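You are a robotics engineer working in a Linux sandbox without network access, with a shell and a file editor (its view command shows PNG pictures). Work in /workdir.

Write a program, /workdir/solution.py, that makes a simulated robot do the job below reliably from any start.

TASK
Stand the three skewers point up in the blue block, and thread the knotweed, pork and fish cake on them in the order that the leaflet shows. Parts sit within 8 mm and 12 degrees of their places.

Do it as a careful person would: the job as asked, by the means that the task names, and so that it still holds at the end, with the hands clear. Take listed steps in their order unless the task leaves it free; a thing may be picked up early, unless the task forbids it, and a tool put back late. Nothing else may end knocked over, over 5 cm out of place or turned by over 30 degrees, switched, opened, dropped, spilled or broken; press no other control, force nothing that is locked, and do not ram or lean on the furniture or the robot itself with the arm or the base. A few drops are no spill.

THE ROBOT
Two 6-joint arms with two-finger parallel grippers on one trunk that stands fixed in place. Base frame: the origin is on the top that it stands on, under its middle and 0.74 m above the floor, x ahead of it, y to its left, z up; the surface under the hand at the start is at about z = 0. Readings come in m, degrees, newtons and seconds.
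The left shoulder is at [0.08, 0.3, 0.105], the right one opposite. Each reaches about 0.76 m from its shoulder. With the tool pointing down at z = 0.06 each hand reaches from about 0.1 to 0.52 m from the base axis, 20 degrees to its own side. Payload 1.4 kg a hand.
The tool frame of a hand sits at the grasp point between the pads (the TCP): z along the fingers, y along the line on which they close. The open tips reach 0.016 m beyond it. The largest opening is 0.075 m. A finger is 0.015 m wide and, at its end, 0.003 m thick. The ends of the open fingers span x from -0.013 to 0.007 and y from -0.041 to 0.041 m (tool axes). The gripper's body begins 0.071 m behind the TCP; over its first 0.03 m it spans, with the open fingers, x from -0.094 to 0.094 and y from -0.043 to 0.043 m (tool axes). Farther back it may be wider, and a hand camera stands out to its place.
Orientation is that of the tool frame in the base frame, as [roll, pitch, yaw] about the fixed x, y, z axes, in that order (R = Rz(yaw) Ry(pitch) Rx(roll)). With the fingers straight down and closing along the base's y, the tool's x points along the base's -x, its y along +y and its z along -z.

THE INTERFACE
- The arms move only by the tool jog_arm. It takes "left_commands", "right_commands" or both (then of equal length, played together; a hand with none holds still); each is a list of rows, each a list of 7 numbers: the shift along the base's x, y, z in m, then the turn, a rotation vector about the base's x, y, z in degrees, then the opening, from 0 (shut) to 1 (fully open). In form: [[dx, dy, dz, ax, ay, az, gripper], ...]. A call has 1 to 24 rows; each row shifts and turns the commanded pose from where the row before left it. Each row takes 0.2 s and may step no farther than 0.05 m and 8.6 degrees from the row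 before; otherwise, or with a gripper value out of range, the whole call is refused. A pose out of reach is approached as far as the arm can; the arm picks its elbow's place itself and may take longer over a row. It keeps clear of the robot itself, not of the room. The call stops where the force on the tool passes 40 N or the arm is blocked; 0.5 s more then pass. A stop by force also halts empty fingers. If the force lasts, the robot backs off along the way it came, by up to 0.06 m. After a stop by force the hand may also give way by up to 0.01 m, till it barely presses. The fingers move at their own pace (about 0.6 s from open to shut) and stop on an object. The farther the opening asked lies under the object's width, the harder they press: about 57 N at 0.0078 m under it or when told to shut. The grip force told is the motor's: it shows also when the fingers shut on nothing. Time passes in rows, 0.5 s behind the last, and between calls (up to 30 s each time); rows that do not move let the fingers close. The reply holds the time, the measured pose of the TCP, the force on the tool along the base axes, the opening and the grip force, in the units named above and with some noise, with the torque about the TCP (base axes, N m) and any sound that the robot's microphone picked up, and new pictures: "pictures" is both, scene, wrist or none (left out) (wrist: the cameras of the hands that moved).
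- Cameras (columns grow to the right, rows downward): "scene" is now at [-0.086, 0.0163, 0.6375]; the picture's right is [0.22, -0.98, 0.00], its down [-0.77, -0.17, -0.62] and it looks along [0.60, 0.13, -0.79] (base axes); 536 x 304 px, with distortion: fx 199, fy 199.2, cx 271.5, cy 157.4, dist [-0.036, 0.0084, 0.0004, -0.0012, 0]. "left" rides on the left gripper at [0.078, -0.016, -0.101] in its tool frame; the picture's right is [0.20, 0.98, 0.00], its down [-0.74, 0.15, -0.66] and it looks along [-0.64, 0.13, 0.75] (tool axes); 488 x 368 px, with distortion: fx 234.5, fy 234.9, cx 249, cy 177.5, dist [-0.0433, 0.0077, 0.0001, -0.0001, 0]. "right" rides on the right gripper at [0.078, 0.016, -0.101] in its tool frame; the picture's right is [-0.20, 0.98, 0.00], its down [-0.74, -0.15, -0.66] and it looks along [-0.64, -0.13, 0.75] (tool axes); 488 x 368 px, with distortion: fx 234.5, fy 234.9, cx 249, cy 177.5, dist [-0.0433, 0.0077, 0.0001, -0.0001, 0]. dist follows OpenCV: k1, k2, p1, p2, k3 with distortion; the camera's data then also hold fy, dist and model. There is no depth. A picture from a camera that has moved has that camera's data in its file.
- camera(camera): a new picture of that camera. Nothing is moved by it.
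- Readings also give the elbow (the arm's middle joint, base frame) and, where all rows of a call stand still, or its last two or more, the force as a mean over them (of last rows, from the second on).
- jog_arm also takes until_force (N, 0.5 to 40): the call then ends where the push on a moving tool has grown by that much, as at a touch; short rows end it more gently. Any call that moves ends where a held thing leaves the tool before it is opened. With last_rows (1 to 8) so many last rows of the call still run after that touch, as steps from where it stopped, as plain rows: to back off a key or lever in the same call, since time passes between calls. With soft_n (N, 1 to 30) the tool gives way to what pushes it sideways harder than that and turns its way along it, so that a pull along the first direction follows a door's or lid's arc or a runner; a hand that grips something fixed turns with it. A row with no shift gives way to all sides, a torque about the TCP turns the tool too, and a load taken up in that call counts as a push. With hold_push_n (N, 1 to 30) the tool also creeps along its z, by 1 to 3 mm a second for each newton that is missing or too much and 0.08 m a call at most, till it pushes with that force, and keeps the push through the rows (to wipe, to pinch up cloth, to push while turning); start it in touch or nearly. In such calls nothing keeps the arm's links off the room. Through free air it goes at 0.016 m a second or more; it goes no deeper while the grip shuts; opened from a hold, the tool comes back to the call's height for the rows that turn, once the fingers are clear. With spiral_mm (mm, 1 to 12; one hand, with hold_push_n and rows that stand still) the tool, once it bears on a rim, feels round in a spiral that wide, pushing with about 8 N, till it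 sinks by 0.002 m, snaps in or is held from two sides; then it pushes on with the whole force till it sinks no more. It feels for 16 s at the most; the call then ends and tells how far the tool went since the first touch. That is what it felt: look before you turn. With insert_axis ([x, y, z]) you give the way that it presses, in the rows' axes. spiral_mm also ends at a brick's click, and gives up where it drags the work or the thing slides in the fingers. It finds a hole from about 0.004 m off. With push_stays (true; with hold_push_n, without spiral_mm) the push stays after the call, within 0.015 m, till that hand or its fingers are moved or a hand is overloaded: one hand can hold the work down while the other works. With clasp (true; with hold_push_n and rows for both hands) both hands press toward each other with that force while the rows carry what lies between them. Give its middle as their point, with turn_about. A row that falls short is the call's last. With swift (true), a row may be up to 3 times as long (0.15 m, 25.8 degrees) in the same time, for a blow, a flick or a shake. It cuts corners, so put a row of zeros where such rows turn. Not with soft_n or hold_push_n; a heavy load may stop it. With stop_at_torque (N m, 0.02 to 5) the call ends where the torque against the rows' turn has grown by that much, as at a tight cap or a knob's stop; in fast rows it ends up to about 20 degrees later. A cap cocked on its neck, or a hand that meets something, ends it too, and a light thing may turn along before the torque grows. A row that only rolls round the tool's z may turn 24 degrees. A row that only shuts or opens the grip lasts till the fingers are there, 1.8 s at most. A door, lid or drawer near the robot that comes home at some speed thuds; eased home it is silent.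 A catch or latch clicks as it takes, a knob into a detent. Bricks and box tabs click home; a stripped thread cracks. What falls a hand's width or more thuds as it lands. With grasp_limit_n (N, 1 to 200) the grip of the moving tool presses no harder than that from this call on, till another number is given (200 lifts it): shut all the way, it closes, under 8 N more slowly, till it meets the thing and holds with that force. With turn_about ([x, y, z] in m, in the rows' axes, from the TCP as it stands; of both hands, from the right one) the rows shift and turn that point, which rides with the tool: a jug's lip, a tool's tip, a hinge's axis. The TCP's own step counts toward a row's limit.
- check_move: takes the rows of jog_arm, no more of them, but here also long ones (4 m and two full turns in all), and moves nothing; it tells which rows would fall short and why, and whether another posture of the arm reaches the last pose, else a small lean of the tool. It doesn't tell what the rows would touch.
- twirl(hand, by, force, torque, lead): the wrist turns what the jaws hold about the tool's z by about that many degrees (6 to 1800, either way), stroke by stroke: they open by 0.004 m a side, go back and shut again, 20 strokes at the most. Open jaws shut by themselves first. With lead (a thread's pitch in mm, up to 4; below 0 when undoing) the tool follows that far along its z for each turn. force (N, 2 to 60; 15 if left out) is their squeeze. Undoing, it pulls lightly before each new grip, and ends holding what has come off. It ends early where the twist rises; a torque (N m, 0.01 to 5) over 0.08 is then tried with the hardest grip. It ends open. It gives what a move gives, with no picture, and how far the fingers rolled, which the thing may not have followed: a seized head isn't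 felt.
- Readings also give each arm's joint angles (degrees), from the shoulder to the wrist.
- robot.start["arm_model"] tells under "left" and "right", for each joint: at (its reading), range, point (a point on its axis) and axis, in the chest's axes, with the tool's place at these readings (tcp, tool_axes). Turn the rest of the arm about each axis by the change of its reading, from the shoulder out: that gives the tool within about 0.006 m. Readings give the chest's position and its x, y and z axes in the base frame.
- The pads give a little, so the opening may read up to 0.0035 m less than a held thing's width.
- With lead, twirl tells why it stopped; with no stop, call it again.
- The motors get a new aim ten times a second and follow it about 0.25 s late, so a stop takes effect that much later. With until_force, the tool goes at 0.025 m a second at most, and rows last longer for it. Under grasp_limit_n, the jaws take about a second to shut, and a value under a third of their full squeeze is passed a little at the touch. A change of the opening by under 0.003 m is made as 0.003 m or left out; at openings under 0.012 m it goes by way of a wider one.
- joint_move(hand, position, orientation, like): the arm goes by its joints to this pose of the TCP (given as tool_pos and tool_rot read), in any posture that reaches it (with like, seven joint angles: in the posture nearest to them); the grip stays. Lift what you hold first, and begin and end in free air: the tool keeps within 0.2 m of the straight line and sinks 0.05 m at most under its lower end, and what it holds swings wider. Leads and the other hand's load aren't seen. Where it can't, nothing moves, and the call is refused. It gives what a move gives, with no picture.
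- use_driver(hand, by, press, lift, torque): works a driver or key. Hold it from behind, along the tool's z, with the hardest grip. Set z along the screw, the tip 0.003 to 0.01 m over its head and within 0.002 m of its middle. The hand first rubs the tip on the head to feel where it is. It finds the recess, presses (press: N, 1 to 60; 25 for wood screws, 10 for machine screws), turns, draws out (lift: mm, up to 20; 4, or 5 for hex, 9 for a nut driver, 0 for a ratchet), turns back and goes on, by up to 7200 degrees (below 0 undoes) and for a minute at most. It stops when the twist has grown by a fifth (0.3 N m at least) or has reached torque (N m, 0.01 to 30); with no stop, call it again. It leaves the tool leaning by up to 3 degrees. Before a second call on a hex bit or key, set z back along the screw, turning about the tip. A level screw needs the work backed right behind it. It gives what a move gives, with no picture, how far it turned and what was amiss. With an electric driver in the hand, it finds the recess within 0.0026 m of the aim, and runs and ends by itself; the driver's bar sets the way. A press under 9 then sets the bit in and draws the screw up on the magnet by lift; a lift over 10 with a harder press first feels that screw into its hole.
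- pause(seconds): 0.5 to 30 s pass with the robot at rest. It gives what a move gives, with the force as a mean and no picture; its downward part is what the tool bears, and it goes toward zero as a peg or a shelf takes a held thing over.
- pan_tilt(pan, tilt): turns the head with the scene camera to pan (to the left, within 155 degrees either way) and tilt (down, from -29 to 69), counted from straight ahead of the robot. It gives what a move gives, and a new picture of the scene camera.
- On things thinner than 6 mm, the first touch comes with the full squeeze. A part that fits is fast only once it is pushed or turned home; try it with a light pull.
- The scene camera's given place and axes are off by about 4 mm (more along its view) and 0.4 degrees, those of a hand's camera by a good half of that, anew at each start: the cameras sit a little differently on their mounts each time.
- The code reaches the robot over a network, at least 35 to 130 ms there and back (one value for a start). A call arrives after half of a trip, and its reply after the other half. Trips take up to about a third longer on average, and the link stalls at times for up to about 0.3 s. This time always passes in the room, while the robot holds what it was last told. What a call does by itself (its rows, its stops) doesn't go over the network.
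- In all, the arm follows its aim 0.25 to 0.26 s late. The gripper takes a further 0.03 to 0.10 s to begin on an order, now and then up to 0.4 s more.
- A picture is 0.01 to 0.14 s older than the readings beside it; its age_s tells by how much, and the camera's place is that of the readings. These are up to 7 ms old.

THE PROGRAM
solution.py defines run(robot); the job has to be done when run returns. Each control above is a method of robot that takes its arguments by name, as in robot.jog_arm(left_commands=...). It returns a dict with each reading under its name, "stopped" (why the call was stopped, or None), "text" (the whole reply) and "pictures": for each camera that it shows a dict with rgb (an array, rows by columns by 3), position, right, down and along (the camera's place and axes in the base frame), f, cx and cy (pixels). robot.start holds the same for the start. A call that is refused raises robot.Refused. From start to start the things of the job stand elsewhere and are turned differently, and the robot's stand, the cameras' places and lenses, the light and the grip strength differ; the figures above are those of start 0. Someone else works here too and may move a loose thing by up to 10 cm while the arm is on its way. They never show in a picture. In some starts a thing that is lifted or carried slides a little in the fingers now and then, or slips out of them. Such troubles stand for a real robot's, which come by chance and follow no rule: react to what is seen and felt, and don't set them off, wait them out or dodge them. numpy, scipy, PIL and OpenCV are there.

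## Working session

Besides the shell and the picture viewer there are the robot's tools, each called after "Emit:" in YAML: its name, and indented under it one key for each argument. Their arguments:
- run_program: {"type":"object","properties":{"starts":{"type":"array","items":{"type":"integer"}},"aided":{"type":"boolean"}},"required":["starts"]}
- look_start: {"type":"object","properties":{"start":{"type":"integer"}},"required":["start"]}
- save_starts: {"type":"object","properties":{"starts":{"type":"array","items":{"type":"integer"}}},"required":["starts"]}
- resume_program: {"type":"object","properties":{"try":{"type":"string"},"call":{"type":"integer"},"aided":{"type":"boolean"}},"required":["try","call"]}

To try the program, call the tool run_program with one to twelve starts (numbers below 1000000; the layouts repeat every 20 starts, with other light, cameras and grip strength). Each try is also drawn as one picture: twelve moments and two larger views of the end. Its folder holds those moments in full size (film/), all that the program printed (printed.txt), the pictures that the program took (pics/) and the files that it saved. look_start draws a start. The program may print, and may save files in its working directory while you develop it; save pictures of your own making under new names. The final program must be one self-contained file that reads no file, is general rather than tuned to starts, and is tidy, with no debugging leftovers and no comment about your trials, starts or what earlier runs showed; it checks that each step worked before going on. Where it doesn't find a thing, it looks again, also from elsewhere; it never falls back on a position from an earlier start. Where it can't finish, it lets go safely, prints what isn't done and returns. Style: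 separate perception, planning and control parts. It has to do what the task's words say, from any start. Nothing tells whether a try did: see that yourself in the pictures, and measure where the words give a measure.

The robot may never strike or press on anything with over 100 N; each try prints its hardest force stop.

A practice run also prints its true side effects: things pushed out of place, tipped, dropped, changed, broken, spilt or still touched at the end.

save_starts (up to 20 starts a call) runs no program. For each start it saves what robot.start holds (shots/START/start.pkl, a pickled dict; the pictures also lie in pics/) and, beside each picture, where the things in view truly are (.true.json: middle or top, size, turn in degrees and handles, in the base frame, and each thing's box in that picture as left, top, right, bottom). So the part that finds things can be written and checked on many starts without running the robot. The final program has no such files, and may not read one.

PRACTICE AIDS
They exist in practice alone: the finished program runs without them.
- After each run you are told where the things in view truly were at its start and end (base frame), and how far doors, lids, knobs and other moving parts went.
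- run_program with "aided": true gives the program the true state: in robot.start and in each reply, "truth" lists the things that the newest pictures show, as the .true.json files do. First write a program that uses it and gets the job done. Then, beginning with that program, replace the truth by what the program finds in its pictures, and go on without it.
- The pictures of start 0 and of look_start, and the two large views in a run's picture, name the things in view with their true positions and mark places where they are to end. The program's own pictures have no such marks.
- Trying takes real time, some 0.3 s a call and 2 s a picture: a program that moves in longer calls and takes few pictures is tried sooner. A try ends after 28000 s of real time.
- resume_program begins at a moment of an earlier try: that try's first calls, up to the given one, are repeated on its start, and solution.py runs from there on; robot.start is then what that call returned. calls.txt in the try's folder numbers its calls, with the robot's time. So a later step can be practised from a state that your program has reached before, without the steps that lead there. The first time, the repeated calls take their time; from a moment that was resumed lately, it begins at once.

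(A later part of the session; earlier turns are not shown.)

```bash
cd /workdir; ls dev dev/src; wc -l dev/src/*; cat dev/src/00_head.py
```

```text
dev:
__pycache__
a1.py
a2.py
boxfit.py
build.py
cam.py
ed.py
fv.py
jumps.py
kin.py
load.py
mont.py
pv.py
replay.py
sol.py
src
t_col.py
t_held.py
t_leaf.py
t_rings.py
t_rings2.py
t_scene.py
t_survey.py
v1.py
v2.py
v3.py
wrap.py
x1.py
x2.py
x3.py
xbase.py

dev/src:
00_head.py
05_body.py
10_vision.py
20_world.py
30_plan.py
40_hand.py
50_job.py
  276 dev/src/00_head.py
   46 dev/src/05_body.py
  599 dev/src/10_vision.py
  280 dev/src/20_world.py
  361 dev/src/30_plan.py
  106 dev/src/40_hand.py
  367 dev/src/50_job.py
 2035 total
"""Stand three skewers in the blue block and thread the food on them as the leaflet shows.

The file has four parts: the arms' geometry, perception, planning and control. Lengths are
in metres, angles in radians unless a name says otherwise, and poses are 4 x 4 matrices in
the base frame. A twist is a turn about a pose's own origin followed by a shift, base axes.
"""
import functools
import heapq
import itertools
from dataclasses import dataclass, field

import cv2
import numpy as np
from scipy.spatial.transform import Rotation

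SIDES = ("left", "right")
OUTWARD = {"left": 1.0, "right": -1.0}
UP = np.array([0.0, 0.0, 1.0])
DEG = np.pi / 180

# The things of the job
BOX_SIZE = {"block": (0.2, 0.072, 0.04), "holder": (0.16, 0.05, 0.026)}
SLOT_PITCH = {"block": 0.062, "holder": 0.05}
SLOT_FLOOR = {"block": 0.009, "holder": 0.006}
SKEWER_LENGTH, SKEWER_RADIUS = 0.15, 0.002
PADDLE = (0.01, 0.004, 0.028)
RING_SIZE = {"knotweed": (0.009, 0.024), "pork": (0.0135, 0.022), "fish cake": (0.0115, 0.022)}
HOLE_RADIUS = 0.0042
TRAY_SIZE = (0.2, 0.17, 0.018)
FLOOR = 0.001

# The leaflet, from the middle of its foot: three blue drawings, and the finished stacks
CARD_SIZE, CARD_LEAN = (0.42, 0.31), 30 * DEG
DRAWN_BLOCK = np.array([(0, 0), (0.081, -0.011), (0.091, -0.001), (0.091, 0.015), (0.011, 0.026),
                        (0, 0.016)])
BLUE_PATCHES = (DRAWN_BLOCK + (-0.1975, 0.189), DRAWN_BLOCK + (0.0045, 0.049),
                np.array([(0.105, 0.0535), (0.197, 0.0535), (0.197, 0.0865), (0.105, 0.0865)]))
DRAWN_STACKS = np.array([(0.0248, 0.0696, 0), (0.05, 0.0666, 0), (0.0748, 0.0634, 0)])
DRAWN_RING_STEP = np.array([0, 0.0097, 0])
DRAWN_HUES = {"knotweed": 39, "pork": -32, "fish cake": 12}
LAYERS = 4

# The hand, in tool axes: rows of (z, x of the far edge, thickness) outline a finger
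FULL_OPENING = 0.075
FINGER = np.array([(0.016, -0.007, 0.003), (0.0, -0.022, 0.006), (-0.02, -0.04, 0.012),
                   (-0.038, -0.06, 0.019), (-0.05, -0.095, 0.024), (-0.075, -0.095, 0.025)])
FINGER_FRONT = 0.006
PAD = np.array([-0.003, 0, 0.008])


class Setback(Exception):
    """A step did not work out."""


# =========================================================================================
# Geometry
# =========================================================================================

def unit(v):
    v = np.asarray(v, float)
    return v / np.maximum(np.linalg.norm(v, axis=-1, keepdims=True), 1e-12)


def length(v):
    return np.linalg.norm(v, axis=-1)


def ramp(x, low, high):
    return np.clip((x - low) / (high - low), 0, 1)


def wrap(angle, period=2 * np.pi):
    return (angle + period / 2) % period - period / 2


def turn(vector):
    """Rotation matrices of rotation vectors."""
    vector = np.asarray(vector, float)
    return Rotation.from_rotvec(vector.reshape(-1, 3)).as_matrix().reshape(*vector.shape, 3)


def frame(rotation=np.eye(3), origin=(0, 0, 0)):
    rotation, origin = np.asarray(rotation, float), np.asarray(origin, float)
    pose = np.zeros(np.broadcast_shapes(rotation.shape[:-2], origin.shape[:-1]) + (4, 4))
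    pose[..., :3, :3], pose[..., :3, 3], pose[..., 3, 3] = rotation, origin, 1
    return pose


def inverse(pose):
    back = np.swapaxes(pose[..., :3, :3], -1, -2)
    return frame(back, -(back @ pose[..., :3, 3:])[..., 0])


def apply(pose, points):
    """Points (n, 3) or one point, carried by one pose or by many."""
    points = np.asarray(points, float)
    if points.ndim == 1:
        return pose[..., :3, :3] @ points + pose[..., :3, 3]
    return points @ np.swapaxes(pose[..., :3, :3], -1, -2) + pose[..., None, :3, 3]


def nudged(pose, twist):
    twist = np.asarray(twist, float)
    return frame(turn(twist[..., :3]) @ pose[..., :3, :3], pose[..., :3, 3] + twist[..., 3:])


def shifted(pose, shift):
    return frame(pose[..., :3, :3], pose[..., :3, 3] + shift)


def twist_between(start, end):
    spin = Rotation.from_matrix(end[:3, :3] @ start[:3, :3].T).as_rotvec()
    return np.r_[spin, end[:3, 3] - start[:3, 3]]


def straight(start, end, step=0.005):
    """Poses along the straight way between two poses, with both ends."""
    twist = twist_between(start, end)
    count = int(max(length(twist[3:]), 0.15 * length(twist[:3])) / step) + 2
    return nudged(start, np.linspace(0, 1, count)[:, None] * twist)


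def on_table(x, y, yaw):
    return frame(turn(np.multiply.outer(yaw, UP)), np.stack(np.broadcast_arrays(x, y, 0.0), -1))


def place_of(pose):
    """The x, y and yaw of a pose on the table."""
    return np.r_[pose[:2, 3], heading(pose[:3, 0])]


def heading(vector):
    return np.arctan2(vector[..., 1], vector[..., 0])


def along(axis, origin):
    """A pose whose z is the given axis."""
    z = unit(axis)
    x = unit(np.cross(np.eye(3)[np.argmin(np.abs(z))], z))
    return frame(np.c_[x, np.cross(z, x), z], origin)


def tool_pose(origin, azimuth, tilt, roll=0.0):
    """Fingers tilted from straight down toward an azimuth, the camera under them."""
    return frame(turn(np.multiply.outer(azimuth, UP)) @ turn(np.multiply.outer(tilt, [0, -1, 0]))
                 @ np.diag([-1.0, 1, -1]) @ turn(np.multiply.outer(roll, UP)), origin)


def grid(*axes):
    """All combinations of the values, as one flat array for each axis."""
    return [a.ravel() for a in np.meshgrid(*axes, indexing="ij")]


class Chain:
    """The nominal kinematics of one arm, for one posture or many at a time."""

    JOINTS = [0, 1, 3, 4, 5, 6]
    MASSES = np.array([1.4, 1.0, 0.45, 0.4, 0.7])

    def __init__(self, model, chest):
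        self.limits = np.radians(model["range"])[self.JOINTS]
        self.zero = np.radians(model["at"])[self.JOINTS]
        self.points = np.array(model["point"])[self.JOINTS] + chest
        self.axes = unit(np.array(model["axis"])[self.JOINTS])
        rotation = Rotation.from_matrix(np.transpose(model["tool_axes"])).as_matrix()
        self.tool = frame(rotation, np.add(model["tcp"], chest))
        square = np.r_[self.zero[:4], np.pi / 2, self.zero[5]]
        self.tool, self.points, self.axes = self.forward(square)
        self.zero = square
        reach = (self.points[4] - self.points[5]) @ self.axes[5]
        self.wrist = self.points[5] + reach * self.axes[5]

    def forward(self, q):
        """The tool's pose, and a point on each joint's axis with that axis."""
        turns = turn((np.asarray(q) - self.zero)[..., None] * self.axes)
        link, points, axes = frame(origin=np.zeros(turns.shape[:-3] + (3,))), [], []
        for i, (point, axis) in enumerate(zip(self.points, self.axes)):
            points.append(apply(link, point))
            axes.append(link[..., :3, :3] @ axis)
            link = link @ frame(turns[..., i, :, :], point - turns[..., i, :, :] @ point)
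        return link @ self.tool, np.stack(points, -2), np.stack(axes, -2)

    def backward(self, pose):
        """The elbow-up joint angles for a pose; NaN where it is out of reach."""
        motion = pose @ inverse(self.tool)
        wrist = apply(motion, self.wrist) - self.points[0]
        swing = wrap(heading(wrist) - heading(self.wrist - self.points[0]))
        back = turn(np.multiply.outer(-swing, UP))
        pitch_axis, yaw_axis = self.axes[1], self.axes[4]
        basis = np.c_[pitch_axis, yaw_axis, np.cross(pitch_axis, yaw_axis)]
        m = basis.T @ back @ motion[..., :3, :3] @ basis
        pitch = np.arctan2(-m[..., 1, 2], m[..., 2, 2])
        yaw = np.arcsin(np.clip(m[..., 0, 2], -1, 1))
        roll = np.arctan2(-m[..., 0, 1], m[..., 0, 0]) * np.sign(basis[:, 2] @ self.axes[5])

        def planar(v):
            return v @ np.cross(pitch_axis, UP) - 1j * (v @ UP)

        upper, fore = planar(np.diff(self.points[1:4], axis=0))
        goal = (planar((back @ wrist[..., None])[..., 0] + self.points[0] - self.points[1])
                - planar(self.wrist - self.points[3]) * np.exp(1j * pitch))
        cosine = (abs(goal) ** 2 - abs(upper) ** 2 - abs(fore) ** 2) / (2 * abs(upper * fore))
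        bend = np.arccos(np.clip(cosine, -1, 1)) - np.angle(fore / upper)
        lift = np.angle(goal / (upper + fore * np.exp(1j * bend)))
        q = self.zero + np.stack([swing * self.axes[0, 2], lift, bend,
                                  wrap(pitch - lift - bend), yaw, roll], -1)
        usable = (abs(cosine) < 0.98) & (length(wrist[..., :2]) > 0.07)
        return np.where(usable[..., None], q, np.nan)

    def weight_torques(self, q):
        tool, points, axes = self.forward(q)
        centres = np.stack([points[..., 1:3, :].mean(-2), points[..., 2:4, :].mean(-2),
                            points[..., 3, :], points[..., 4, :],
                            apply(tool, [-0.044, 0, -0.09])], -2)
        borne = self.MASSES * (np.arange(1, 6) >= np.arange(6)[:, None])
        moments = borne @ centres - borne.sum(1)[:, None] * points
        return (axes * np.cross(moments, -9.81 * UP)).sum(-1)


class ArmModel:
    """Where an arm truly is for given readings.

    The errors are those of the base's pose, of each joint's zero, of its sag under the
    arm's weight and of its play, and that of the camera's mount.
    """

    BASE, ZERO, SAG, PLAY, MOUNT = (slice(6 * i, 6 * i + 6) for i in range(5))
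    USUAL = np.r_[np.zeros(12), np.radians([0, 0.04, 0.04, 0.5, 1.2, 0]),
                  np.radians([-0.09, 0, 0, 0, 0, 0]), np.zeros(6)]
    SPREAD = np.r_[np.radians([1, 1, 0.3]), [0.015] * 3, np.radians([1, 1.2, 1.5, 3, 2, 2]),
                   np.radians([0.001, 0.05, 0.07, 0.4, 1.2, 0.01]),
                   np.radians([0.04, 0.02, 0.02, 0.02, 0.03, 0.05]),
                   np.radians([0.25] * 3), [0.002] * 3]

    def __init__(self, chain):
        self.chain = chain
        self.errors = self.USUAL.copy()

    def base(self):
        foot = frame(origin=self.chain.points[0])
        return nudged(foot, self.errors[self.BASE]) @ inverse(foot)

    def bend(self, q, play):
        e = self.errors
        return e[self.ZERO] + e[self.SAG] * self.chain.weight_torques(q) + e[self.PLAY] * play

    def forward(self, q, play=0.0):
        """The true pose of the tool, and true points and directions of the joints' axes."""
        tool, points, axes = self.chain.forward(q + self.bend(q, play))
        base = self.base()
        return base @ tool, apply(base, points), axes @ base[:3, :3].T

    def backward(self, pose, play=0.0):
        """The joint readings at which the tool truly is at a pose."""
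        q = self.chain.backward(inverse(self.base()) @ pose)
        return q - self.bend(np.nan_to_num(q - self.errors[self.ZERO]), play)

    def room(self, q):
        """How far a posture is from the nearest joint limit."""
        low, high = self.chain.limits.T
        return np.nan_to_num(np.minimum(q - low, high - q).min(-1), nan=-np.pi)

    def lens(self, given):
        """The camera's true pose in the tool frame."""
        return nudged(given, self.errors[self.MOUNT])

    def camera(self, q, play, given):
        """The camera's true pose, and the twist that each error gives it."""
        tool, points, axes = self.forward(q, play)
        pose = tool @ self.lens(given)
        eye = pose[:3, 3]
        joints = np.r_[axes.T, np.cross(axes, eye - points).T]
        base = np.eye(6)
        base[3:, :3] = np.cross(np.eye(3), eye - points[0]).T
        return pose, np.hstack([base, joints, joints * self.chain.weight_torques(q),
                                joints * play, np.kron(np.eye(2), tool[:3, :3])])
```

```bash
cd /workdir; cat dev/src/10_vision.py | head -520
```

```text
# =========================================================================================
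# Perception
# =========================================================================================

JITTER = np.r_[[0.06 * DEG] * 3, [0.0003] * 3]


def sample(image, pixels):
    """An image's values at fractional pixels (..., 2)."""
    flat = np.asarray(pixels, np.float32).reshape(-1, 2)
    padded = np.resize(flat, (len(flat) // 1024 + 1, 1024, 2))
    values = cv2.remap(image, padded, None, cv2.INTER_LINEAR, borderMode=cv2.BORDER_REPLICATE)
    values = values.reshape(-1, *image.shape[2:])[:len(flat)]
    return values.reshape(*np.shape(pixels)[:-1], *image.shape[2:])


class Picture:
    """An undistorted picture, its colours, and where its camera is believed to be."""

    def __init__(self, camera, data, posture=None):
        self.camera = camera
        axes = Rotation.from_matrix(np.transpose([data["right"], data["down"], data["along"]]))
        self.given = self.pose = frame(axes.as_matrix(), data["position"])
        self.posture, self.jitter = posture, JITTER
        self.focus = np.array([data["f"], data.get("fy", data["f"])])
        self.centre = np.array([data["cx"], data["cy"]])
        matrix = np.array([[self.focus[0], 0, self.centre[0]], [0, self.focus[1], self.centre[1]],
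                           [0, 0, 1]])
        self.size = np.array(data["rgb"].shape[1::-1])
        maps = cv2.initUndistortRectifyMap(matrix, np.asarray(data.get("dist", np.zeros(5))), None,
                                           matrix, tuple(self.size), cv2.CV_32FC1)
        self.rgb = cv2.remap(data["rgb"], *maps, cv2.INTER_CUBIC).astype(np.float32)
        self.cover = np.full(self.rgb.shape[:2], 9, np.float32)
        self.likeness = {}

        smooth = cv2.GaussianBlur(self.rgb, (0, 0), 0.7)
        red, green, blue = np.moveaxis(np.log(smooth + 6), -1, 0)
        self.light, warm, lush = smooth.mean(-1), red - blue, green - (red + blue) / 2
        grey = (self.light > 70) & (smooth.max(-1) < 245) & (abs(warm - 0.08) < 0.33)
        grey &= abs(lush) < 0.12
        self.warm = warm - (np.median(warm[grey]) if grey.any() else 0)
        self.lush = lush - (np.median(lush[grey]) if grey.any() else 0)
        self.tones = np.log(cv2.GaussianBlur(self.rgb, (0, 0), 0.5) + 25)

    @property
    def eye(self):
        return self.pose[:3, 3]

    def like(self, kind):
        """How much each pixel has the colour of a kind of thing, from 0 to 1."""
        if kind not in self.likeness:
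            self.likeness[kind] = COLOURS[kind](self).astype(np.float32)
        return self.likeness[kind]

    def tinted(self, hue, width, faint, full):
        off = abs(np.degrees(np.arctan2(self.lush, self.warm)) - hue)
        return ramp(np.hypot(self.lush, self.warm), faint, full) * ramp(-off, -2 * width, -width)

    def blue_print(self):
        paper = cv2.morphologyEx(self.light, cv2.MORPH_CLOSE, np.ones((41, 41)))
        return ramp(-self.warm, 0.02, 0.2) * ramp(1 - self.light / (paper + 1), 0.2, 0.4)

    def glitter(self):
        slopes = [cv2.Sobel(self.tones.mean(-1), cv2.CV_32F, *order) for order in ((1, 0), (0, 1))]
        return cv2.GaussianBlur(ramp(np.hypot(*slopes), 0.1, 0.5), (0, 0), 1)

    def flatten(self, local):
        return local[..., :2] / np.maximum(local[..., 2:], 1e-3) * self.focus + self.centre

    def project(self, points):
        return self.flatten(apply(inverse(self.pose), points))

    def rays(self, pixels):
        flat = (np.asarray(pixels) - self.centre) / self.focus
        return np.concatenate([flat, np.ones_like(flat[..., :1])], -1) @ self.pose[:3, :3].T

    def on_level(self, pixels, height):
        rays = self.rays(pixels)
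        return self.eye + rays * (height - self.eye[2]) / np.minimum(rays[..., 2:], -1e-3)

    def shows(self, local, border=3):
        """Which points, in the camera's frame, lie in the picture with nothing before them."""
        pixels = self.flatten(local)
        inside = ((pixels > border) & (pixels < self.size - 1 - border)).all(-1)
        column, row = np.moveaxis(np.clip(pixels + 0.5, 0, self.size - 1).astype(int), -1, 0)
        return inside & (local[..., 2] > 0.02) & (local[..., 2] < self.cover[row, column])

    def sees(self, points, border=3):
        return self.shows(apply(inverse(self.pose), points), border)

    def is_near(self, points):
        """Which points are near enough, and seen steeply enough, to make out small things."""
        sight = self.eye - points
        return (length(sight) < 0.42) & (unit(sight)[..., 2] > 0.45)

    def hide_behind(self, spheres):
        """Notes how far the view reaches at each pixel before it meets one of the spheres."""
        self.cover[:] = 9
        local = apply(inverse(self.pose), spheres[:, :3])
        for i in np.argsort(-local[:, 2] - spheres[:, 3]):
            (x, y, depth), radius = local[i], spheres[i, 3]
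            if depth > 1.2 * radius and np.hypot(x, y) < 2 * depth:
                across = self.focus[0] * radius / depth
                axes = 16 * across * np.array([length(local[i]) / depth, 1])
                cv2.ellipse(self.cover, tuple((16 * self.flatten(local[i])).astype(int)),
                            tuple(axes.astype(int)), np.degrees(np.arctan2(y, x)), 0, 360,
                            float(depth + radius), -1, cv2.LINE_8, 4)


COLOURS = {
    "block": lambda p: np.sqrt(ramp(-p.warm, 0.04, 0.3)) * ramp(p.light, 30, 50),
    "holder": lambda p: ramp(p.warm, 0.35, 0.6) * ramp(-p.lush, -0.12, -0.03),
    "leaflet": Picture.blue_print,
    "tray": Picture.glitter,
    "skewer": lambda p: p.tinted(15, 6, 0.08, 0.4),
    "knotweed": lambda p: p.tinted(43, 12, 0.05, 0.25),
    "pork": lambda p: p.tinted(-27, 10, 0.04, 0.18),
    "fish cake": lambda p: p.tinted(5, 12, 0.02, 0.15),
}


def prism(section, low, high, step, place=np.eye(4)):
    """Points along a convex prism's edges, each with its two faces' normals and its run."""
    corners = np.c_[section, np.zeros(len(section))]
    sides = unit(np.cross(np.roll(corners, -1, 0) - corners, UP))
    rows = []
    for i, (corner, after) in enumerate(zip(corners, np.roll(corners, -1, 0))):
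        for start, end, *faces in ((corner + high * UP, after + high * UP, UP, sides[i]),
                                   (corner + low * UP, after + low * UP, -UP, sides[i]),
                                   (corner + low * UP, corner + high * UP, sides[i - 1], sides[i])):
            count = int(length(end - start) / step) + 1
            run = unit(np.cross(*faces)) * length(end - start) / count
            rows += [[start + (k + 0.5) / count * (end - start), *faces, run] for k in range(count)]
    return np.array(rows) @ place[:3, :3].T + np.outer([1, 0, 0, 0], place[:3, 3])


class Solid:
    """A thing of one colour, made of prisms, as a camera sees its edges."""

    SHARP = 0.0

    def __init__(self, kind, *prisms):
        self.kind = kind
        self.points, self.first, self.second, self.runs = np.swapaxes(np.concatenate(prisms), 0, 1)

    def outline(self, poses, creases=False):
        """The edge points seen from a camera, for poses (k, 4, 4) in that camera's frame.

        Gives the index of the pose and of the point, the point in the camera's frame, the
        outward normal in the picture, the edge's seen length, and whether it is on the rim.
        """
        sight = inverse(poses)[:, None, :3, 3] - self.points
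        first, second = ((sight * normals).sum(-1) > 0 for normals in (self.first, self.second))
        k, n = np.nonzero((first | second) if creases else (first != second))
        rotations = poses[k, :3, :3]
        local = -np.einsum("nij,nj->ni", rotations, sight[k, n])
        outward = np.cross(self.runs[n], unit(sight[k, n])) * np.where(first[k, n], 1, -1)[:, None]
        normals = unit(np.einsum("nij,nj->ni", rotations[:, :2], outward))
        return k, n, local, normals, length(outward), first[k, n] != second[k, n]

    def contrast(self, picture, poses, gap):
        """For each pose, how well the outline parts this kind's colour from others.

        Gives the match, up to 1 for a perfect one in full view, and the share that is in view.
        """
        k, _, local, normals, weights, _ = self.outline(inverse(picture.pose) @ poses)
        pixels, like = picture.flatten(local), picture.like(self.kind)
        seen = weights * picture.shows(local) / np.bincount(k, weights, len(poses))[k]
        inner, outer = pixels - gap * normals, pixels + gap * normals
        step = sample(like, inner) - sample(like, outer)
        if self.SHARP:
            jump = length(sample(picture.tones, inner) - sample(picture.tones, outer)) / np.sqrt(gap)
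            coloured = np.sqrt(sample(like, pixels - max(gap, 1.5) * normals))
            step += self.SHARP * (1.4 * coloured * jump / (jump + 0.35) - step)
        return np.bincount(k, seen * step, len(poses)), np.bincount(k, seen, len(poses))

    def share_seen(self, picture, pose):
        return self.contrast(picture, pose[None], 1.5)[1][0]

    def edges(self, picture, pose, reach):
        """Finds the edges within some pixels of where they should be."""
        wide = reach > 3
        _, n, local, normals, _, rim = self.outline((inverse(picture.pose) @ pose)[None], not wide)
        keep = picture.shows(local, 5) & (wide | (self.points[n, 2] > 0.008))
        points, normals, rim = self.points[n[keep]], normals[keep], rim[keep]
        pixels, like = picture.flatten(local[keep]), picture.like(self.kind)
        steps = np.arange(-reach - 1.5, reach + 1.51, 0.5)
        lines = pixels[:, None] + steps[:, None] * normals[:, None]
        if wide:
            values = sample(like, lines)
            slopes = 28 * (values[:, :-4] - values[:, 4:])
        else:
            across = (normals[:, ::-1] * [1, -1])[:, None]
            values = sum(sample(picture.rgb, lines + d * across) for d in (-1.5, -0.5, 0.5, 1.5)) / 4
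            change = unit(values[:, :4].mean(1) - values[:, -4:].mean(1))
            slopes = np.einsum("nsc,nc->ns", values[:, 1:-3] - values[:, 3:-1], change)
        peak = np.clip(slopes.argmax(1), 1, slopes.shape[1] - 2)
        before, top, after = (slopes[np.arange(len(peak)), peak + d] for d in (-1, 0, 1))
        between = 0.5 * (before - after) / np.minimum(before - 2 * top + after, -1e-6)
        found = pixels + (steps[2 + peak] + 0.5 * np.clip(between, -1, 1))[:, None] * normals
        good = (top > 4) & (top >= before) & (top >= after)
        good &= (sample(like, found - 3 * normals) > 0.25)
        good &= rim | (sample(like, found + 3 * normals) > 0.3)
        return Edges(points[good], normals[good], found[good], np.minimum(top[good] / 25, 1))


class Skewer(Solid):
    """A skewer from its foot along z, the wide side of its paddle along x."""

    SHARP = 0.5

    def __init__(self, low):
        paddle = [prism(rectangle(*PADDLE[:2]), 0, PADDLE[2], 0.0015)] if low < PADDLE[2] else []
        point = SKEWER_LENGTH - 0.008
        shaft = prism(circle(SKEWER_RADIUS, 8), max(low, PADDLE[2]), point, 0.005)
        shaft = shaft[abs(shaft[:, 1, 2]) < 0.5]
        tip = prism(circle(SKEWER_RADIUS / 2, 6), point, SKEWER_LENGTH - 0.001, 0.003)
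        super().__init__("skewer", *paddle, shaft, tip[tip[:, 1, 2] > -0.5])


class Ring(Solid):
    """A ring about its middle, its hole along z, perhaps squeezed to a width along y."""

    SHARP = 0.5

    def __init__(self, kind, width=1.0):
        self.radius, self.height = RING_SIZE[kind]
        self.shape = np.c_[circle(1.0) * [1, min(width / (2 * self.radius), 1)], np.zeros(12)]
        super().__init__(kind, prism(self.radius * self.shape[:, :2], -self.height / 2,
                                     self.height / 2, 0.007))

    def end_face(self, picture, poses):
        """Evidence for or against the hole and the near rim of the end that faces the camera."""
        local = inverse(picture.pose) @ poses
        facing = -(unit(local[:, :3, 3]) * local[:, :3, 2]).sum(-1)
        end = shifted(local, np.sign(facing)[:, None] * self.height / 2 * local[:, :3, 2])
        hole, face = (apply(end, self.shape * (HOLE_RADIUS + d)) for d in (-0.0016, 0.002))
        dark, bright = (sample(picture.tones, picture.flatten(p)).mean(-1) for p in (hole, face))
        coloured = np.sqrt(sample(picture.like(self.kind), picture.flatten(face)))
        evidence = np.tanh(1.5 * (bright - dark)) * (0.5 + 0.5 * coloured) - 0.15
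        evidence = (evidence * picture.shows(face)).mean(1)

        rim = apply(end, self.shape * self.radius)
        near = ramp(-(unit(rim - end[:, None, :3, 3]) * unit(rim)).sum(-1), 0, 0.6)
        down = unit(picture.flatten(local[:, :3, 3]) - picture.flatten(end[:, :3, 3]))[:, None]
        above, below = (sample(picture.tones, picture.flatten(rim) + d * down) for d in (-1, 1))
        crease = (np.tanh(3 * length(above - below)) - 0.4) * near * picture.shows(rim)
        return (0.3 * evidence + 0.2 * crease.mean(1)) * ramp(abs(facing), 0.08, 0.25)

    def contrast(self, picture, poses, gap):
        match, seen = super().contrast(picture, poses, gap)
        return match + self.end_face(picture, poses), seen


@dataclass
class Edges:
    """Points of a solid, and the lines in a picture on which they were found."""
    points: np.ndarray
    normals: np.ndarray
    pixels: np.ndarray
    weights: np.ndarray

    def misfit(self, picture, pose):
        """Distances from the lines in pixels, the points, and the distances' gradients."""
        points = apply(pose, self.points)
        local = apply(inverse(picture.pose), points)
        pull = self.normals * picture.focus / local[:, 2:]
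        gradients = np.c_[pull, -(pull * local[:, :2]).sum(1) / local[:, 2]]
        distances = ((picture.flatten(local) - self.pixels) * self.normals).sum(1)
        return distances, points, gradients @ picture.pose[:3, :3].T


def rectangle(length_, width):
    return np.array([(1, -1), (1, 1), (-1, 1), (-1, -1)]) * [length_ / 2, width / 2]


def circle(radius, count=12):
    angles = np.linspace(0, 2 * np.pi, count, endpoint=False)
    return radius * np.c_[np.cos(angles), np.sin(angles)]


CARD_FACE = frame(turn([0, CARD_LEAN, 0]) @ np.array([[0, 0, -1], [-1, 0, 0], [0, 1, 0]]))
BOXES = {kind: Solid(kind, prism(rectangle(*size[:2]), 0, size[2], 0.005))
         for kind, size in BOX_SIZE.items()}
BLUE_PRINT = Solid("leaflet", *(prism(patch, -1e-4, 0, 0.008, CARD_FACE) for patch in BLUE_PATCHES))
SOLIDS = {"skewer": Skewer(0), **{kind: Ring(kind) for kind in RING_SIZE}}


def search(score, spread, gaps, count=400):
    """The offset that scores best, among those to be expected from a spread (size x ways).

    score(offsets, gap) rates many offsets; each gap is one round, narrower than the last.
    """
    random = np.random.default_rng(0)
    ways = spread.shape[1]
    best, cloud = np.zeros((1, ways)), np.eye(ways) * 1.3
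    for i, gap in enumerate(gaps):
        draws = random.standard_normal((count if i else 3 * count, ways)) @ cloud.T
        tried = np.vstack([best, draws + best[random.integers(len(best), size=len(draws))]])
        rated = score(tried @ spread.T, gap) - 0.004 * (tried ** 2).sum(1)
        best = tried[np.argsort(-rated)[:max(count // 25, 2 * ways)]]
        cloud = np.linalg.cholesky(0.5 * np.cov(best.T) + 0.1 * cloud @ cloud.T)
    return spread @ best[0]


def fit(pictures, solid, pose, pivot, doubt, gaps=(3, 2.5, 2, 1.5, 1.5, 1, 1, 1, 1)):
    """Betters a thing's pose; gives it and the match where the thing is in view.

    doubt holds how far it may be turned about, and shifted along, the axes of the pivot pose.
    """
    def moved(twists):
        return nudged(pivot, twists) @ inverse(pivot) @ pose

    def score(twists, gap):
        return sum(solid.contrast(p, moved(twists), gap)[0] for p in pictures)

    spread = (np.kron(np.eye(2), pivot[:3, :3]) * doubt)[:, np.flatnonzero(doubt)]
    best = moved(search(score, spread, gaps, 50 * spread.shape[1]))
    return best, match_of(pictures, solid, best)


def match_of(pictures, solid, pose):
    match, seen = np.sum([solid.contrast(p, pose[None], 1.5) for p in pictures], 0)[:, 0]
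    return match / max(seen, 0.25)


def ring_guesses(picture, kind, ground):
    """Likely poses of rings of a kind that stand or lie on points of the ground."""
    solid, scale = SOLIDS[kind], picture.focus[0] / np.median(length(ground - picture.eye))
    like = cv2.blur(picture.like(kind), (int(0.01 * scale) + 1,) * 2)
    filling = sample(like, picture.project(ground + UP * solid.height / 2))
    spots = ground[np.argsort(-filling)[:min(3000, (filling > 0.3).sum())]]
    stances = [frame(origin=UP * solid.height / 2)]
    stances += [along([*axis, 0], UP * solid.radius) for axis in circle(1, 16)[:8]]
    if not len(spots):
        return
    rated = np.array([solid.contrast(picture, shifted(stance, spots), 0.0025 * scale)[0]
                      for stance in stances])
    for _ in range(9):
        if rated.max() < 0.2:
            return
        apart = length(spots - spots[rated.max(0).argmax()])
        near = np.where(apart < 0.012, rated, -1)
        yield shifted(stances[0], spots[near[0].argmax()])
        yield shifted(stances[1 + near[1:].max(1).argmax()], spots[near[1:].max(0).argmax()])
        rated[:, apart < 0.016] = -1


def is_standing(pose):
    return abs(pose[2, 2]) > 0.7


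def refine_ring(picture, kind, pose):
    """Betters a loose ring's pose and gives the match; lying counts as the less likely stance."""
    lying = not is_standing(pose)
    pose, match = fit([picture], SOLIDS[kind], pose, frame(origin=pose[:3, 3]),
                      [0, 0, 12 * DEG * lying, 0.002, 0.002, 0], (2, 1.5, 1, 1))
    return pose, match - 0.06 * lying


def find_rings(picture, ground):
    """The rings in full view on points of the ground as (pose, match, kind), the best first."""
    ground = ground[picture.sees(ground + 0.011 * UP, 8) & picture.is_near(ground)]
    found = [(*refine_ring(picture, kind, pose), kind) for kind in RING_SIZE if len(ground)
             for pose in ring_guesses(picture, kind, ground)]
    kept = []
    for pose, match, kind in sorted(found, key=lambda entry: -entry[1]):
        for other, better, name in kept:
            apart = (pose - other)[:3, 3]
            if better > match + 0.08:
                apart = np.cross(apart, unit(pose[:3, 3] - picture.eye))
            if length(apart) < 0.85 * (RING_SIZE[kind][0] + RING_SIZE[name][0]):
                break
        else:
            if SOLIDS[kind].share_seen(picture, pose) > 0.8:
                kept.append((pose, match, kind))
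    return kept


def find_lying_skewer(picture):
    """The pose and match of the likeliest skewer that lies about in a picture."""
    step, level = 0.0015, 0.015
    spots = np.stack(grid(np.arange(0, 0.55, step), np.arange(-0.6, 0.6, step), [level]), -1)
    colour = sample(picture.like("skewer"), picture.project(spots))
    colour *= picture.sees(spots) & picture.is_near(spots)
    colour = colour.reshape(len(np.arange(0, 0.55, step)), -1)
    x, y = (a.reshape(101, 101) for a in grid(*[step * np.arange(-50, 51)] * 2))
    lines = []
    for run in circle(1, 120)[:60]:
        off = abs(x * run[1] - y * run[0])
        ridge = ramp(-off, -0.003, -0.001) - 0.5 * ramp(-abs(off - 0.007), -0.003, -0.001)
        response = cv2.filter2D(colour, -1, ridge * (np.hypot(x, y) < SKEWER_LENGTH / 2))
        lines.append((response.max(), spots[response.argmax()], np.r_[run, 0]))
    _, middle, run = max(lines, key=lambda line: line[0])
    fits, sight = [], middle - picture.eye
    for height, way in itertools.product((0.003, 0.02, 0.042), (run, -run)):
        centre = frame(np.c_[np.cross(UP, way), UP, way], middle + sight * (height - level) / sight[2])
        pose = centre @ frame(origin=-UP * SKEWER_LENGTH / 2)
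        fits.append(fit([picture], SOLIDS["skewer"], pose, centre,
                        [6 * DEG, 1.5 * DEG, 0, 0.0015, 0.003, 0.012], (4, 3, 2, 2, 1.5, 1, 1)))
    return max(fits, key=lambda entry: entry[1] * SOLIDS["skewer"].share_seen(picture, entry[0]))


def refine_place(pictures, solid, place, doubt, gaps):
    """Betters a thing's x, y and yaw on the table; gives them and the match."""
    def score(offsets, gap):
        return np.mean([solid.contrast(p, on_table(*(place + offsets).T), gap)[0] for p in pictures], 0)

    offset = search(score, np.diag(doubt), gaps, 150)
    return place + offset, score(offset[None], gaps[-1])[0]


def find_on_table(picture, solid, yaws):
    """Searches the table for a large thing; gives its x, y, yaw and the match."""
    places = np.stack(grid(np.arange(0.05, 0.58, 0.01), np.arange(-0.35, 0.45, 0.01), yaws), -1)
    top = np.flatnonzero(solid.first[:, 2] > 0.3)
    top = top[::len(top) // 14]
    inner = solid.points[top] - 0.01 * solid.second[top]
    filling = sample(picture.like(solid.kind), picture.project(apply(on_table(*places.T), inner)))
    places = places[np.argsort(-filling.mean(1))[:2500]]
    rough = places[solid.contrast(picture, on_table(*places.T), 2.5)[0].argmax()]
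    return refine_place([picture], solid, rough, [0.008, 0.008, 5 * DEG], (2.5, 2, 1.5, 1.5))


def find_heap(picture, kind):
    """Roughly where most of a kind's colour lies on the table."""
    spots = np.stack(grid(np.arange(0.05, 0.55, 0.004), np.arange(-0.6, 0.6, 0.004), [0.015]), -1)
    colour = sample(picture.like(kind), picture.project(spots)) ** 2 * picture.sees(spots)
    amount = cv2.GaussianBlur(colour.reshape(125, -1), (0, 0), 12, borderType=cv2.BORDER_CONSTANT)
    return spots[amount.argmax()]


def find_tray(pictures, guesses):
    """The pose of a tray near one of some places, from the glitter along its rim."""
    def rim(inset):
        half, run = np.array(TRAY_SIZE[:2]) / 2 - inset, np.linspace(-0.75, 0.75, 9)
        sides = np.r_[np.c_[grid(run, [-1, 1])].T, np.c_[grid([-1, 1], run)].T] * half
        return np.c_[sides, np.full(len(sides), TRAY_SIZE[2] - 0.002)]

    def score(places, gap):
        poses, total = on_table(*places.T), 0
        on, off = (apply(poses, rim(inset)) for inset in (0.004, -0.003 - 0.004 * gap))
        for picture in pictures:
            inner, outer = (sample(picture.like("tray"), picture.project(p)) for p in (on, off))
            total += ((inner - outer) * picture.sees(on) * picture.sees(off)).mean(1)
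        return total

    places = np.array([guess + search(lambda offsets, gap: score(guess + offsets, gap),
                                      np.diag([0.02, 0.02, 15 * DEG]), (3, 3, 2, 2, 1, 1), 600)
                       for guess in np.array(guesses)])
    return on_table(*places[score(places, 1).argmax()])


def is_elsewhere(picture, solid, place):
    """Whether a large thing is missing from a picture, or fits much better in another place."""
    (match,), (seen,) = solid.contrast(picture, on_table(*place)[None], 2)
    if seen < 0.25:
        return False
    other, better = refine_place([picture], solid, place, [0.015, 0.015, 5 * DEG], (8, 6, 4, 3, 2))
    apart = length((other - place) * [1, 1, 0.1]) > 0.005
    return match < 0.12 * seen or (apart and better > 1.4 * match + 0.08)


def drawn_rings(card):
    """Where the leaflet draws the rings of the finished stacks, stack by stack from below."""
    spots = DRAWN_STACKS[:, None] + np.arange(LAYERS)[:, None] * DRAWN_RING_STEP
    return apply(card @ CARD_FACE, spots.reshape(-1, 3))


def read_leaflet(picture, card):
    """The kinds of ring on each skewer from below, or None if the drawing is not clear."""
    spots = drawn_rings(card)
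    warm, lush = (sample(tint, picture.project(spots)) for tint in (picture.warm, picture.lush))
    off = abs(np.degrees(np.arctan2(lush, warm))[:, None] - list(DRAWN_HUES.values()))
    if not picture.sees(spots).all() or off.min(1).max() > 11 or np.hypot(warm, lush).min() < 0.18:
        return None
    return np.array(list(DRAWN_HUES))[off.argmin(1)].reshape(-1, LAYERS).tolist()


class Survey:
    """One estimate of the arms' errors, the head camera's, and where block and holder stand.

    Each picture adds the edges of the two boxes. They are solved for together until settle()
    folds them into the prior.
    """

    PART = {"left": slice(0, 30), "right": slice(30, 60), "scene": slice(60, 66),
            "block": slice(66, 69), "holder": slice(69, 72)}
    UNKNOWN_PLACE = np.array([0.01, 0.01, 4 * DEG])

    def __init__(self, models):
        self.models = models
        self.prior = np.r_[ArmModel.USUAL, ArmModel.USUAL, np.zeros(12)]
        self.prior_spread = np.diag(np.r_[ArmModel.SPREAD, ArmModel.SPREAD, [0.4 * DEG] * 3,
                                          [0.004] * 3, self.UNKNOWN_PLACE, self.UNKNOWN_PLACE] ** 2)
        self.state, self.spread, self.sights = self.prior.copy(), self.prior_spread.copy(), {}
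        for side, model in models.items():
            model.errors = self.state[self.PART[side]]

    def pose(self, kind):
        return on_table(*self.state[self.PART[kind]])

    def settle(self):
        self.prior, self.prior_spread, self.sights = self.state.copy(), self.spread.copy(), {}

    def loosen(self, kind, doubt, place=None):
        """Allows for a box having moved, to a given place or by a little."""
        part = self.PART[kind]
        if place is not None:
            self.state[part] = place
        self.spread[part, part] += np.diag(np.square(doubt))
        self.settle()

    def predict(self, picture):
        """The pose of a picture's camera, and the twist that each unknown gives it."""
        part, effect = self.PART[picture.camera], np.zeros((6, len(self.state)))
        if picture.posture is None:
            pose, effect[:, part] = nudged(picture.given, self.state[part]), np.eye(6)
        else:
            q, play, reading = picture.posture
```

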